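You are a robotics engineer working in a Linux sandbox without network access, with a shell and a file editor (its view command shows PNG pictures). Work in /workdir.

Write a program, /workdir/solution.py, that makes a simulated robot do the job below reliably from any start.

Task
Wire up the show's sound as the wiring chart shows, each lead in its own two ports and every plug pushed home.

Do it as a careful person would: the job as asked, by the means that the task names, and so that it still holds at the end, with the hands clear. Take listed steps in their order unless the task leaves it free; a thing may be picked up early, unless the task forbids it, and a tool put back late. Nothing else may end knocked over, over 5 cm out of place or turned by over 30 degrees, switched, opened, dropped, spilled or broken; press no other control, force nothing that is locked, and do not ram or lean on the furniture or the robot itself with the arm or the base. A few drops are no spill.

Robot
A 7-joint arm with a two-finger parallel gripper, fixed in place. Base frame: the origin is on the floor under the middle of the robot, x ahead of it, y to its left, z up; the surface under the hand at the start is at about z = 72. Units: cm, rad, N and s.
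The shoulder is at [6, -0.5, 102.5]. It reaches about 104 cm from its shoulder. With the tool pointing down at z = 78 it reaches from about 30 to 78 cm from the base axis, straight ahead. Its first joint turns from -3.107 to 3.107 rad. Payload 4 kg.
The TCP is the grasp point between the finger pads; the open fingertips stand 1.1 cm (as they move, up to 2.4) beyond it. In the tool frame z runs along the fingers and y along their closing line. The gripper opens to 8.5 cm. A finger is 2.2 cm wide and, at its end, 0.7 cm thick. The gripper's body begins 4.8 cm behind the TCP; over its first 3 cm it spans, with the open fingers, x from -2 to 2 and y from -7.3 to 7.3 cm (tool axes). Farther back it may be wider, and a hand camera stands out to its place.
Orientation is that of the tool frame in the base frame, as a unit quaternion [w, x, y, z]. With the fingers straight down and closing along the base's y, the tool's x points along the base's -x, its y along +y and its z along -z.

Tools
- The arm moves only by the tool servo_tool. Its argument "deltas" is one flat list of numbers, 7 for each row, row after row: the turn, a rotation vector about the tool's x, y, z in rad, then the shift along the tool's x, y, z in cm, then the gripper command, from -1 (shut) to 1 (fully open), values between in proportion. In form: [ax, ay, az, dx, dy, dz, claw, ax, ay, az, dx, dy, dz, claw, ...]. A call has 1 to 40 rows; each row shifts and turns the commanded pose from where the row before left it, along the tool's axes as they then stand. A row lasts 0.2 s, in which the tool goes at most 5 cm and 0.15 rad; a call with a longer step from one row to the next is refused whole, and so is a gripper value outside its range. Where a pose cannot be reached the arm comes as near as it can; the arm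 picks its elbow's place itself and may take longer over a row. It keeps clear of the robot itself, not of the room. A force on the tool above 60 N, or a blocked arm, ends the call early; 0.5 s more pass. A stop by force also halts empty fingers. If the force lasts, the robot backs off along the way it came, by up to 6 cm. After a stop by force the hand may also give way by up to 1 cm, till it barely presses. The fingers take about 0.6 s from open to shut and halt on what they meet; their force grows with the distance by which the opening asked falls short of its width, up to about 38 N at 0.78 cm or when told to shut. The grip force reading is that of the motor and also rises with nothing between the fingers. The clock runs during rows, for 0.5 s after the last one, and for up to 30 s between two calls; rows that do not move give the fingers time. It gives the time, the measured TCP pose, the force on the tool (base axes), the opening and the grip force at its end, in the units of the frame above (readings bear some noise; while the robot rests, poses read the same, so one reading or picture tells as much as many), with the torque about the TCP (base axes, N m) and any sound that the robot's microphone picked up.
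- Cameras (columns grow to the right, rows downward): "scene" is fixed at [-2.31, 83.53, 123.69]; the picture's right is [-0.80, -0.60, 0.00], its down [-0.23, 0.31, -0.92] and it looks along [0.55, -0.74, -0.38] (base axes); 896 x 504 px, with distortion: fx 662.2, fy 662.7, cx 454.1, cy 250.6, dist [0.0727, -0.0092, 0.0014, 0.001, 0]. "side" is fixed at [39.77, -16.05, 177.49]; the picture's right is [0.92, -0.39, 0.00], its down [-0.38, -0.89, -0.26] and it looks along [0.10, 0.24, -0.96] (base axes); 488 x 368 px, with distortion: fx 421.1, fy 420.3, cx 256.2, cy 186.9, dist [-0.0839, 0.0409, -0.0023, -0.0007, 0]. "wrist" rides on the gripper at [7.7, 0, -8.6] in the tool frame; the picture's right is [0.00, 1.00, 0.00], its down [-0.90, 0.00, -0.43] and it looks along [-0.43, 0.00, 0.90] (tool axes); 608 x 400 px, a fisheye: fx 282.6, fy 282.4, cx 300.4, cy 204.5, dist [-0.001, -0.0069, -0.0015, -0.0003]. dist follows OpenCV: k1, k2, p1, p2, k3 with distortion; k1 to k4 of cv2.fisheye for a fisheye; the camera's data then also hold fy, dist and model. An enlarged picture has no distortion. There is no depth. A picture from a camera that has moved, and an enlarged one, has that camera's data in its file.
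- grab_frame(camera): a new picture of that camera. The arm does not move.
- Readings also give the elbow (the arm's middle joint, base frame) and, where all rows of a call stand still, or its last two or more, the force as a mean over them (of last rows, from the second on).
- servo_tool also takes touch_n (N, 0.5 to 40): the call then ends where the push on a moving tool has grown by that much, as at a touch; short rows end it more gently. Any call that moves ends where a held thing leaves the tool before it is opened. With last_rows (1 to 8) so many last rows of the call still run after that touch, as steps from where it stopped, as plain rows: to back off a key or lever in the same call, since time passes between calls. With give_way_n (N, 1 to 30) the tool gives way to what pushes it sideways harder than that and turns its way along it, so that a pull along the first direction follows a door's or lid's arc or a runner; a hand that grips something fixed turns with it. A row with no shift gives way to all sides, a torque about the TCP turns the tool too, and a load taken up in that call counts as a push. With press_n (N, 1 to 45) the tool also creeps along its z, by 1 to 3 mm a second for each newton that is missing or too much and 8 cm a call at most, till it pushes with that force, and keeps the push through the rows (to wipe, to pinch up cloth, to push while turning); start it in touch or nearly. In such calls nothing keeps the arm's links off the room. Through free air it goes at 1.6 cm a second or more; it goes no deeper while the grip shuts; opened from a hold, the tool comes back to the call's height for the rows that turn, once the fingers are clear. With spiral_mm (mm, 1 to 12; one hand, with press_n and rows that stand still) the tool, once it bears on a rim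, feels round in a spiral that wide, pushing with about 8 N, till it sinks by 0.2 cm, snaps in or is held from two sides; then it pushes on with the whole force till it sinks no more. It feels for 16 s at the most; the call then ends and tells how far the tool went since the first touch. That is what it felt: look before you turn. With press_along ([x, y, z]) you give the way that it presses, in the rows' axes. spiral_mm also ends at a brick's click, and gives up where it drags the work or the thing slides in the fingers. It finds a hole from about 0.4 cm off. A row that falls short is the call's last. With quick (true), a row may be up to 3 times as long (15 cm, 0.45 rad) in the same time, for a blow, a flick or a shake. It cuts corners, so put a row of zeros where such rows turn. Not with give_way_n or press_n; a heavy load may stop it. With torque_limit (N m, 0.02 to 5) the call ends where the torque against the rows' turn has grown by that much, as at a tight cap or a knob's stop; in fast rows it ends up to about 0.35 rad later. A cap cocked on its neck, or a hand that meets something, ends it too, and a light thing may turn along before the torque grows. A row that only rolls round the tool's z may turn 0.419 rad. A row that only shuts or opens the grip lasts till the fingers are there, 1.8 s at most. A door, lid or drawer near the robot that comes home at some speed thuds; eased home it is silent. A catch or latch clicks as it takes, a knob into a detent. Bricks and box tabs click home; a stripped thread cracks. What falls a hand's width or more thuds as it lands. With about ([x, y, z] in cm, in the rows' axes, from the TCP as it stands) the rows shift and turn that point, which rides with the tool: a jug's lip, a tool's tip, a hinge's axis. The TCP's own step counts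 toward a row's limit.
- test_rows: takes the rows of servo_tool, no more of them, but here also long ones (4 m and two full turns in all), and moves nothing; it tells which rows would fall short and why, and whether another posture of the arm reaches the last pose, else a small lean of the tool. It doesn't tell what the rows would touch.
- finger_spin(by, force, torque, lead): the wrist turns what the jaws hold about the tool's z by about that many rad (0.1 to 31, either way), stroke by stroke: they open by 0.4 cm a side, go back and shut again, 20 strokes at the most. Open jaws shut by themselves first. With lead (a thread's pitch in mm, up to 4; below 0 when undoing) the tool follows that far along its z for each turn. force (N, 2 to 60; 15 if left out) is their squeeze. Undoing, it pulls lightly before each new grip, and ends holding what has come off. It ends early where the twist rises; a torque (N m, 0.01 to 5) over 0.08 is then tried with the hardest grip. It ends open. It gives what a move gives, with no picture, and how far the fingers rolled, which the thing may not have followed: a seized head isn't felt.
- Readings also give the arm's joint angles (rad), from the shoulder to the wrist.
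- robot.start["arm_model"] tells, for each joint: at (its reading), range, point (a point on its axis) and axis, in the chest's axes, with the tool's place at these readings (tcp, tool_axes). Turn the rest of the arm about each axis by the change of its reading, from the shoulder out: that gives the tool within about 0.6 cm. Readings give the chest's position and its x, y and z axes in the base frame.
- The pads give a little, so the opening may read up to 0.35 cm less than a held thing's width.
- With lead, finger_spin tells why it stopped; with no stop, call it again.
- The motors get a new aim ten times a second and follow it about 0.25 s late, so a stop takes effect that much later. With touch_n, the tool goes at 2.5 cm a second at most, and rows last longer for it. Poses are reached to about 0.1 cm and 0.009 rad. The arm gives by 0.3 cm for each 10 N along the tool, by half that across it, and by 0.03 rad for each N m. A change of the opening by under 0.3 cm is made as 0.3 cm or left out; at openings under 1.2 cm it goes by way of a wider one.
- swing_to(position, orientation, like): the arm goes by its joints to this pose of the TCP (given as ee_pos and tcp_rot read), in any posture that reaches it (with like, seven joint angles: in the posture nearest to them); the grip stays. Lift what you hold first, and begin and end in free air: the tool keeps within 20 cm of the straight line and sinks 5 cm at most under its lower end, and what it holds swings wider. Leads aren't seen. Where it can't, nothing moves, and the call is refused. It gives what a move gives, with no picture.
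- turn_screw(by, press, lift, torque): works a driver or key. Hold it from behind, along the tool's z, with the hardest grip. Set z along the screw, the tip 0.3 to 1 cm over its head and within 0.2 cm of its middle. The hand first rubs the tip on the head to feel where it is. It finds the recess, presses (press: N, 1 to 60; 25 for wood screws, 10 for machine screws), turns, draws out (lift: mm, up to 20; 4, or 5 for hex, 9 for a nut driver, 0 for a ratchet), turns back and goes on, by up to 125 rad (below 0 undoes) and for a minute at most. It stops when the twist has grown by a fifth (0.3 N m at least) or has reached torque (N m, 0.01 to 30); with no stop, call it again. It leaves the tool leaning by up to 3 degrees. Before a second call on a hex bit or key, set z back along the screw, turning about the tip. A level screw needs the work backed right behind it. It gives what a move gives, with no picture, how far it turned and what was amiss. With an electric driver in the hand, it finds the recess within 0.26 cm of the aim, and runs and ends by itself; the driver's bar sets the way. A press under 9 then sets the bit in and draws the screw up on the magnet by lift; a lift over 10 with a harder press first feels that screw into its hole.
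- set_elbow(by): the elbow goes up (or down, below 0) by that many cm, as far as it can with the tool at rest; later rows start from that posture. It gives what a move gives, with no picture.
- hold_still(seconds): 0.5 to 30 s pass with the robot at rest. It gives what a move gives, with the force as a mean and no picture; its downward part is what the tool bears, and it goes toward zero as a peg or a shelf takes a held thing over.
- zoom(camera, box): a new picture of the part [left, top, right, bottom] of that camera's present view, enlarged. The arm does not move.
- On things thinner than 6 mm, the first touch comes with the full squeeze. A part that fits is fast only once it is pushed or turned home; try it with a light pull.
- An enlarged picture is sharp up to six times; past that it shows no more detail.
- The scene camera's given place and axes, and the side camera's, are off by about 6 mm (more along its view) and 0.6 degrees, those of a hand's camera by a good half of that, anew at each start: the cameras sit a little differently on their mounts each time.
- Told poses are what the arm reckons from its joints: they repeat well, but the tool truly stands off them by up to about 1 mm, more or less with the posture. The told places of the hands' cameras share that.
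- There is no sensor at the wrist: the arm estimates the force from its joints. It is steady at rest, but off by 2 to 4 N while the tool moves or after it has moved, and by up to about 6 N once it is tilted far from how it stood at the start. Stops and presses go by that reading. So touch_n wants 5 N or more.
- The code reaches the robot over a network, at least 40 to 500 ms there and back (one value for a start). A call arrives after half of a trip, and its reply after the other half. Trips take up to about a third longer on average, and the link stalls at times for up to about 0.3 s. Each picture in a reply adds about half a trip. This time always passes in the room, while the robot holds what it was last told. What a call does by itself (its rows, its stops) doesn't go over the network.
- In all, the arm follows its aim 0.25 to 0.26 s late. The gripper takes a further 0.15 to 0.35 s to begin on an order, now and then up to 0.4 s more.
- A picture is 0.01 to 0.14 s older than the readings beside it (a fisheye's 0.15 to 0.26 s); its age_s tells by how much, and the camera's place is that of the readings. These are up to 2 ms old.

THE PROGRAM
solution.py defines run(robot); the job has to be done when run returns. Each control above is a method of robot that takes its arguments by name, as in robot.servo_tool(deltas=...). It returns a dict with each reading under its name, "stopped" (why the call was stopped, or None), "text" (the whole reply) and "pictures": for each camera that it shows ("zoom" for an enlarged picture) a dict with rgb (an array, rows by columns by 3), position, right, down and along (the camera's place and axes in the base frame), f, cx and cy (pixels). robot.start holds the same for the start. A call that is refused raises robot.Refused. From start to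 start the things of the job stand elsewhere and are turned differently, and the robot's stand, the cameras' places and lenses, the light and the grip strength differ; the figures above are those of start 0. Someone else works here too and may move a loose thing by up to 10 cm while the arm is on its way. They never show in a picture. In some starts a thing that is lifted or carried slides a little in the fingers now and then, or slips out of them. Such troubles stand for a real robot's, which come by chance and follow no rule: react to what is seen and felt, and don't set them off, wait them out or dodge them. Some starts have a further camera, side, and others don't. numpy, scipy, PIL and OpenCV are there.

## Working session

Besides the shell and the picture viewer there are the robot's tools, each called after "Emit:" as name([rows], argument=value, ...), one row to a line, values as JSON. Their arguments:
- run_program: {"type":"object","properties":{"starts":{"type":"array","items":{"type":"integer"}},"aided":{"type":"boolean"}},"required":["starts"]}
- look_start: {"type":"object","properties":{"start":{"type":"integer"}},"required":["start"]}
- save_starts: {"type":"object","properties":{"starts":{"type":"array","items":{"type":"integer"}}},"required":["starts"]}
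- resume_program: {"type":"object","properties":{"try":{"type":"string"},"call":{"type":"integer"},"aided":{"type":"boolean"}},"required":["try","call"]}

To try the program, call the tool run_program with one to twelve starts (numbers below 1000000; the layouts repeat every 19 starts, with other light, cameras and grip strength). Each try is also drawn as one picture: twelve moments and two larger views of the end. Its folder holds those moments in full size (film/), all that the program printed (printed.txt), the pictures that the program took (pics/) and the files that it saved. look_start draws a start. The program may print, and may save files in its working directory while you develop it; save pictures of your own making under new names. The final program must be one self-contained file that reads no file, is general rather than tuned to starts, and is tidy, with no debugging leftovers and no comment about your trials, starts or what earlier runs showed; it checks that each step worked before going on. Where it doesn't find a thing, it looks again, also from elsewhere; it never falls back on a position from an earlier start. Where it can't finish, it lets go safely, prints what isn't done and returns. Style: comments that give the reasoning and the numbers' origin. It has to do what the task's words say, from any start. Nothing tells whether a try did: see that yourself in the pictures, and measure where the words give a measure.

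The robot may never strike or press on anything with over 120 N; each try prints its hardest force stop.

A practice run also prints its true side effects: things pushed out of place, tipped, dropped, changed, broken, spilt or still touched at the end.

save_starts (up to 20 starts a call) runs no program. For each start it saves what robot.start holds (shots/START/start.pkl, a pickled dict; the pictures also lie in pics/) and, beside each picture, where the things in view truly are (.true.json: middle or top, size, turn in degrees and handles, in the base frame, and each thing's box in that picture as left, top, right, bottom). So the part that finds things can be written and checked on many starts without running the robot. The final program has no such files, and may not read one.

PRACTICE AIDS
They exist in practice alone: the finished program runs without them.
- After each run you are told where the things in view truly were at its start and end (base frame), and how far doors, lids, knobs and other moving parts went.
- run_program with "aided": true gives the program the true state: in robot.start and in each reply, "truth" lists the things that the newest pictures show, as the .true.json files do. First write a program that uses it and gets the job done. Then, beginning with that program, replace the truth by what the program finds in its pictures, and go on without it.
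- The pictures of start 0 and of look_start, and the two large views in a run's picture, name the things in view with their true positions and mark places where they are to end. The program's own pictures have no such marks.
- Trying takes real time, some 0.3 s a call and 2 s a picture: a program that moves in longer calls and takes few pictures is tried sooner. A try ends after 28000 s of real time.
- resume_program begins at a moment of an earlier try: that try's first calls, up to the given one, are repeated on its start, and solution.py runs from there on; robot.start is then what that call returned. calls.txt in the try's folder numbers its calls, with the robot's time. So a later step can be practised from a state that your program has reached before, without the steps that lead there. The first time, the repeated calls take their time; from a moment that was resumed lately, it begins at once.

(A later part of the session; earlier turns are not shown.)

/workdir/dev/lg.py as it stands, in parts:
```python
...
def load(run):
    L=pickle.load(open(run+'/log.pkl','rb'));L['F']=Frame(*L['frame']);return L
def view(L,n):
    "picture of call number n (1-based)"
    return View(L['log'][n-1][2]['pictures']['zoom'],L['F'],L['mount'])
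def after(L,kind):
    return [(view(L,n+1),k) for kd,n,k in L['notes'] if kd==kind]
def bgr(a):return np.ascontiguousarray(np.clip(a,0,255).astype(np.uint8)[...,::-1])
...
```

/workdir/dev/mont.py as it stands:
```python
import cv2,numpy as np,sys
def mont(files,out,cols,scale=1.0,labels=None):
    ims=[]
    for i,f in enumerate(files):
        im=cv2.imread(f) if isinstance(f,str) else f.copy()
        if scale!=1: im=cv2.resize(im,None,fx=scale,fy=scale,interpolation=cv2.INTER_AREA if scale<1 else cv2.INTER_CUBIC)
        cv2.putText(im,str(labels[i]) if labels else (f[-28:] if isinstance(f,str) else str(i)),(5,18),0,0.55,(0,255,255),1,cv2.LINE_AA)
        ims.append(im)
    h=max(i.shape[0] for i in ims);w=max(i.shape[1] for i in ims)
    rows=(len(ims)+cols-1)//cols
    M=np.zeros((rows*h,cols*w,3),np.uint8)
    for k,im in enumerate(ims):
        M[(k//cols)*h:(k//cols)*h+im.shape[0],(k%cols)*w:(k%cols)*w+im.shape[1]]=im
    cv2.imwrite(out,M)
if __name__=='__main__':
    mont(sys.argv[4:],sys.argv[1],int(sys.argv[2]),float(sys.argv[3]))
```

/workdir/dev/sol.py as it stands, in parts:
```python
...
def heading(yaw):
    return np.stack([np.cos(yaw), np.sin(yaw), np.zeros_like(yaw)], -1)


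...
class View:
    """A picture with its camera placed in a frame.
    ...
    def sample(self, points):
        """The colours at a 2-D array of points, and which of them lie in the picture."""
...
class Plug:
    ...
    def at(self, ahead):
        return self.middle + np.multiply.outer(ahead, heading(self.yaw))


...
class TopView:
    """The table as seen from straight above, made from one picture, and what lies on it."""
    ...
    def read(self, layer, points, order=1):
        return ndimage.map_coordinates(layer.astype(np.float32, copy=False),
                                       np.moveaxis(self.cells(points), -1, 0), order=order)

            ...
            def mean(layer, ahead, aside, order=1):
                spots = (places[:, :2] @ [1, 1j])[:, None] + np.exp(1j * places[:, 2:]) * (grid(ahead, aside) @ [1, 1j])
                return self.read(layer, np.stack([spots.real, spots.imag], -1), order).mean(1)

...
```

View /workdir/dev/m1.png

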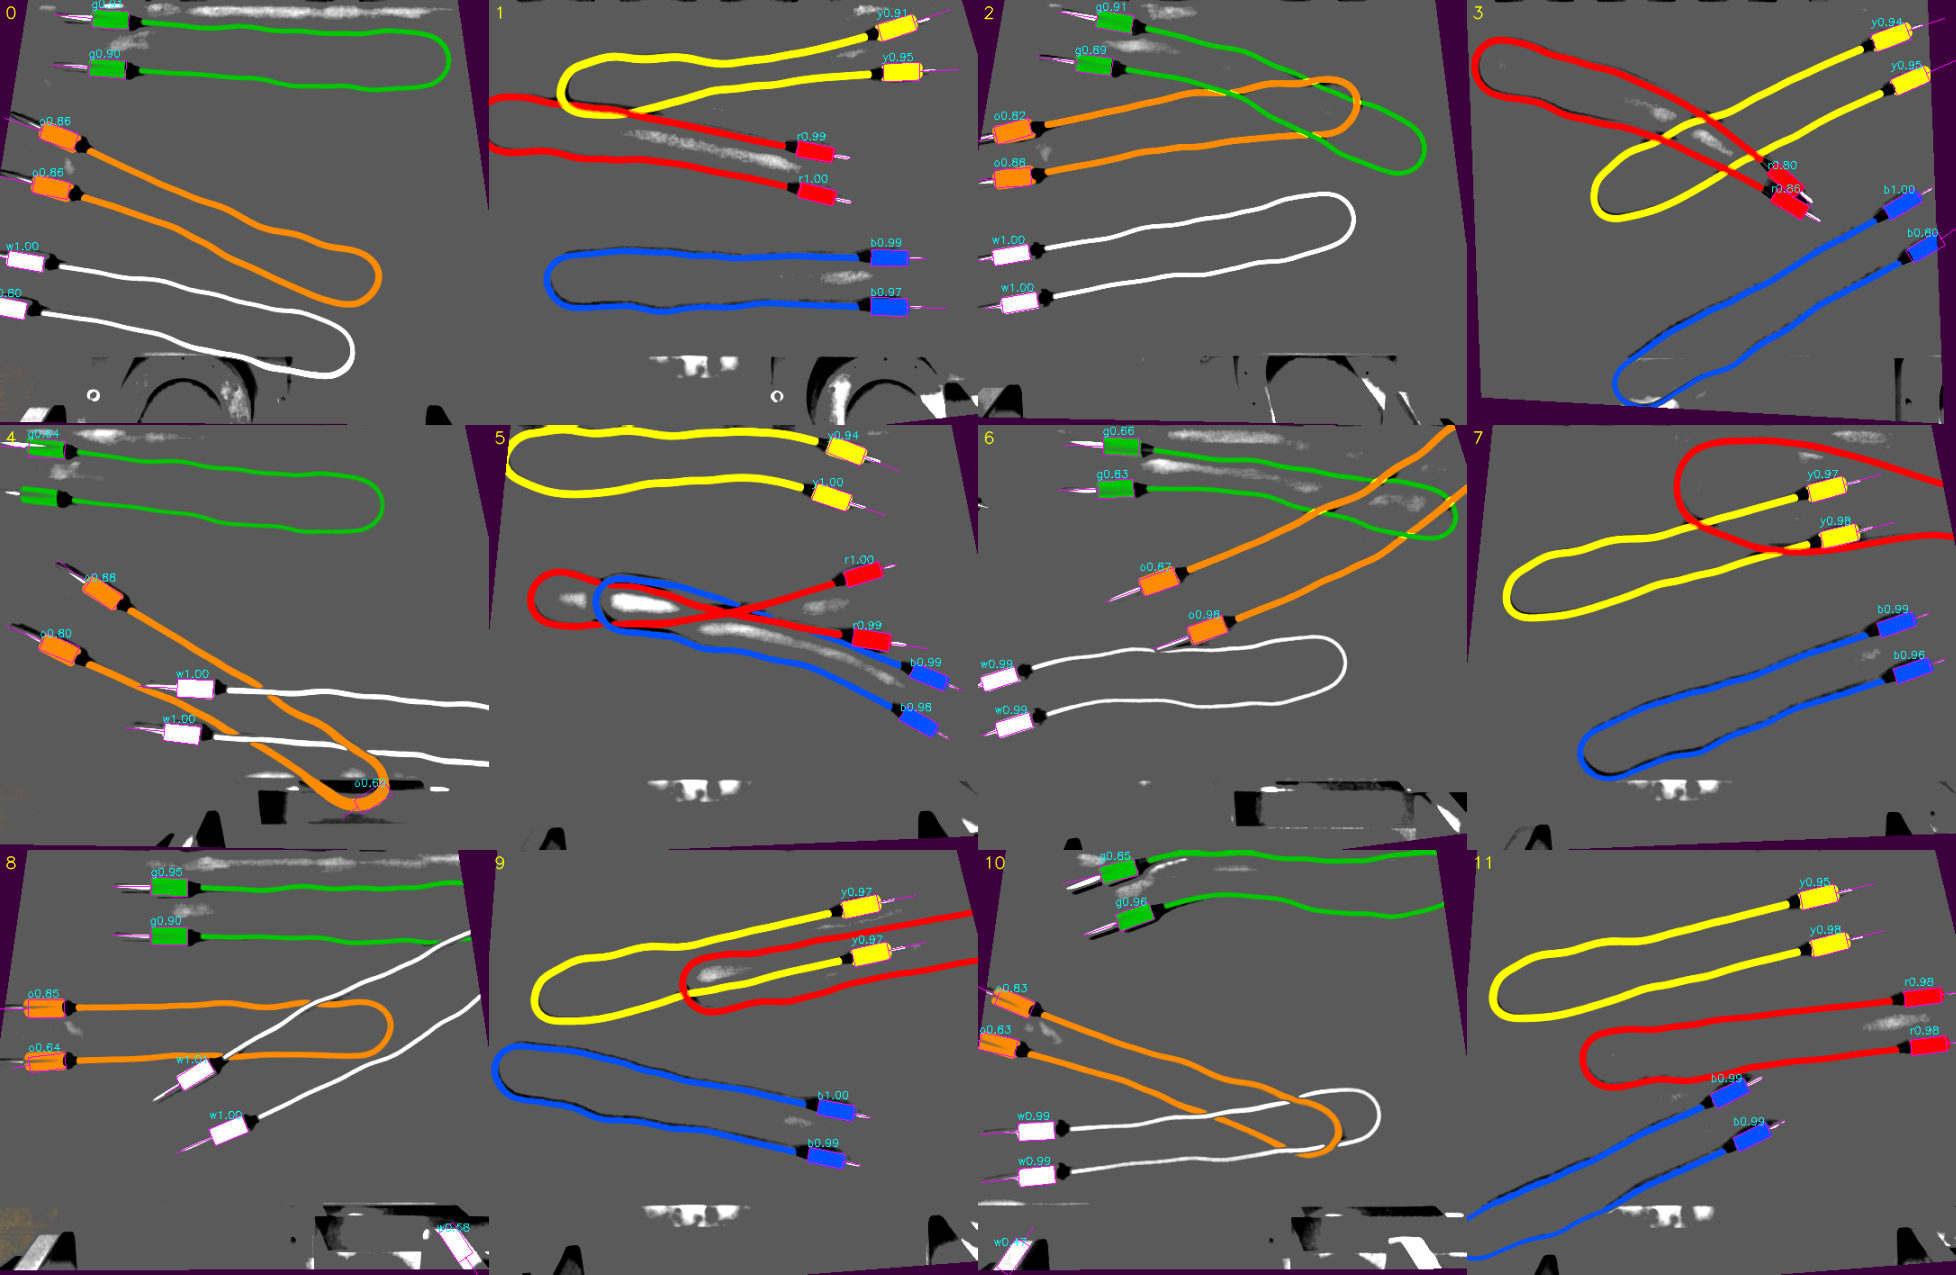

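```bash
cd /workdir; cat > /tmp/a.py <<'E'
import sys;sys.path.insert(0,'dev')
from lg import *
o=[]
for i in range(12):
    L=load(f'runs/012_start{i}')
    for v,k in after(L,'table'):
        t=TopView(v,(-40,k['y']-19),(0,k['y']+19),[]);g=(t.rgb/t.table).min(2)*t.table.mean()
        for p in t.plugs:
            if p.colour=='white' and p.score>.75:
                l=np.cross([0,0,1],heading(p.yaw))
                o.append((int(t.read(g,p.at(np.array([-1,0,1.]))).mean()),int(max(t.read(g,p.at(np.array([0.]))+1.7*l)[0],t.read(g,p.at(np.array([0.]))-1.7*l)[0]))))
print(sorted(o,key=lambda a:a[1]))
# pole + chart position
L=load('runs/012_start0');sc=View(L['start']['pictures']['scene'],L['F'])
ims=[]
for i in (0,6,9,13-12):
    L=load(f'runs/012_start{i}')
    for name in('side',):
        v=View(L['start']['pictures'][name],L['F'])
        for z in(0,-72):
            x,y=np.meshgrid(np.arange(60,-70,-.3),np.arange(90,-70,-.3),indexing='ij');im=bgr(v.sample(np.dstack([x,y,x*0+z]))[0]*1.2)
            for g in range(-60,90,10):cv2.putText(im,str(g),(int((90-g)/.3)-6,428),0,.3,(0,255,0));cv2.putText(im,str(g),(0,int((60-g)/.3)+3),0,.3,(0,255,0))
            ims.append(im)
mont(ims,'dev/m1.png',4,0.9)
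E
python3 /tmp/a.py
```

```text
[(229, 117), (226, 120), (208, 122), (240, 125), (234, 127), (231, 130), (220, 132), (227, 132), (226, 133), (225, 134), (241, 139), (231, 140), (206, 140), (251, 141), (228, 141), (243, 141), (227, 143), (146, 146), (240, 148), (227, 149), (242, 149), (220, 150), (240, 154), (237, 158), (251, 161), (241, 163), (239, 163), (237, 169), (240, 172), (245, 174), (246, 174), (245, 180), (164, 180), (241, 183), (239, 199), (250, 201), (240, 201), (250, 203)]
```

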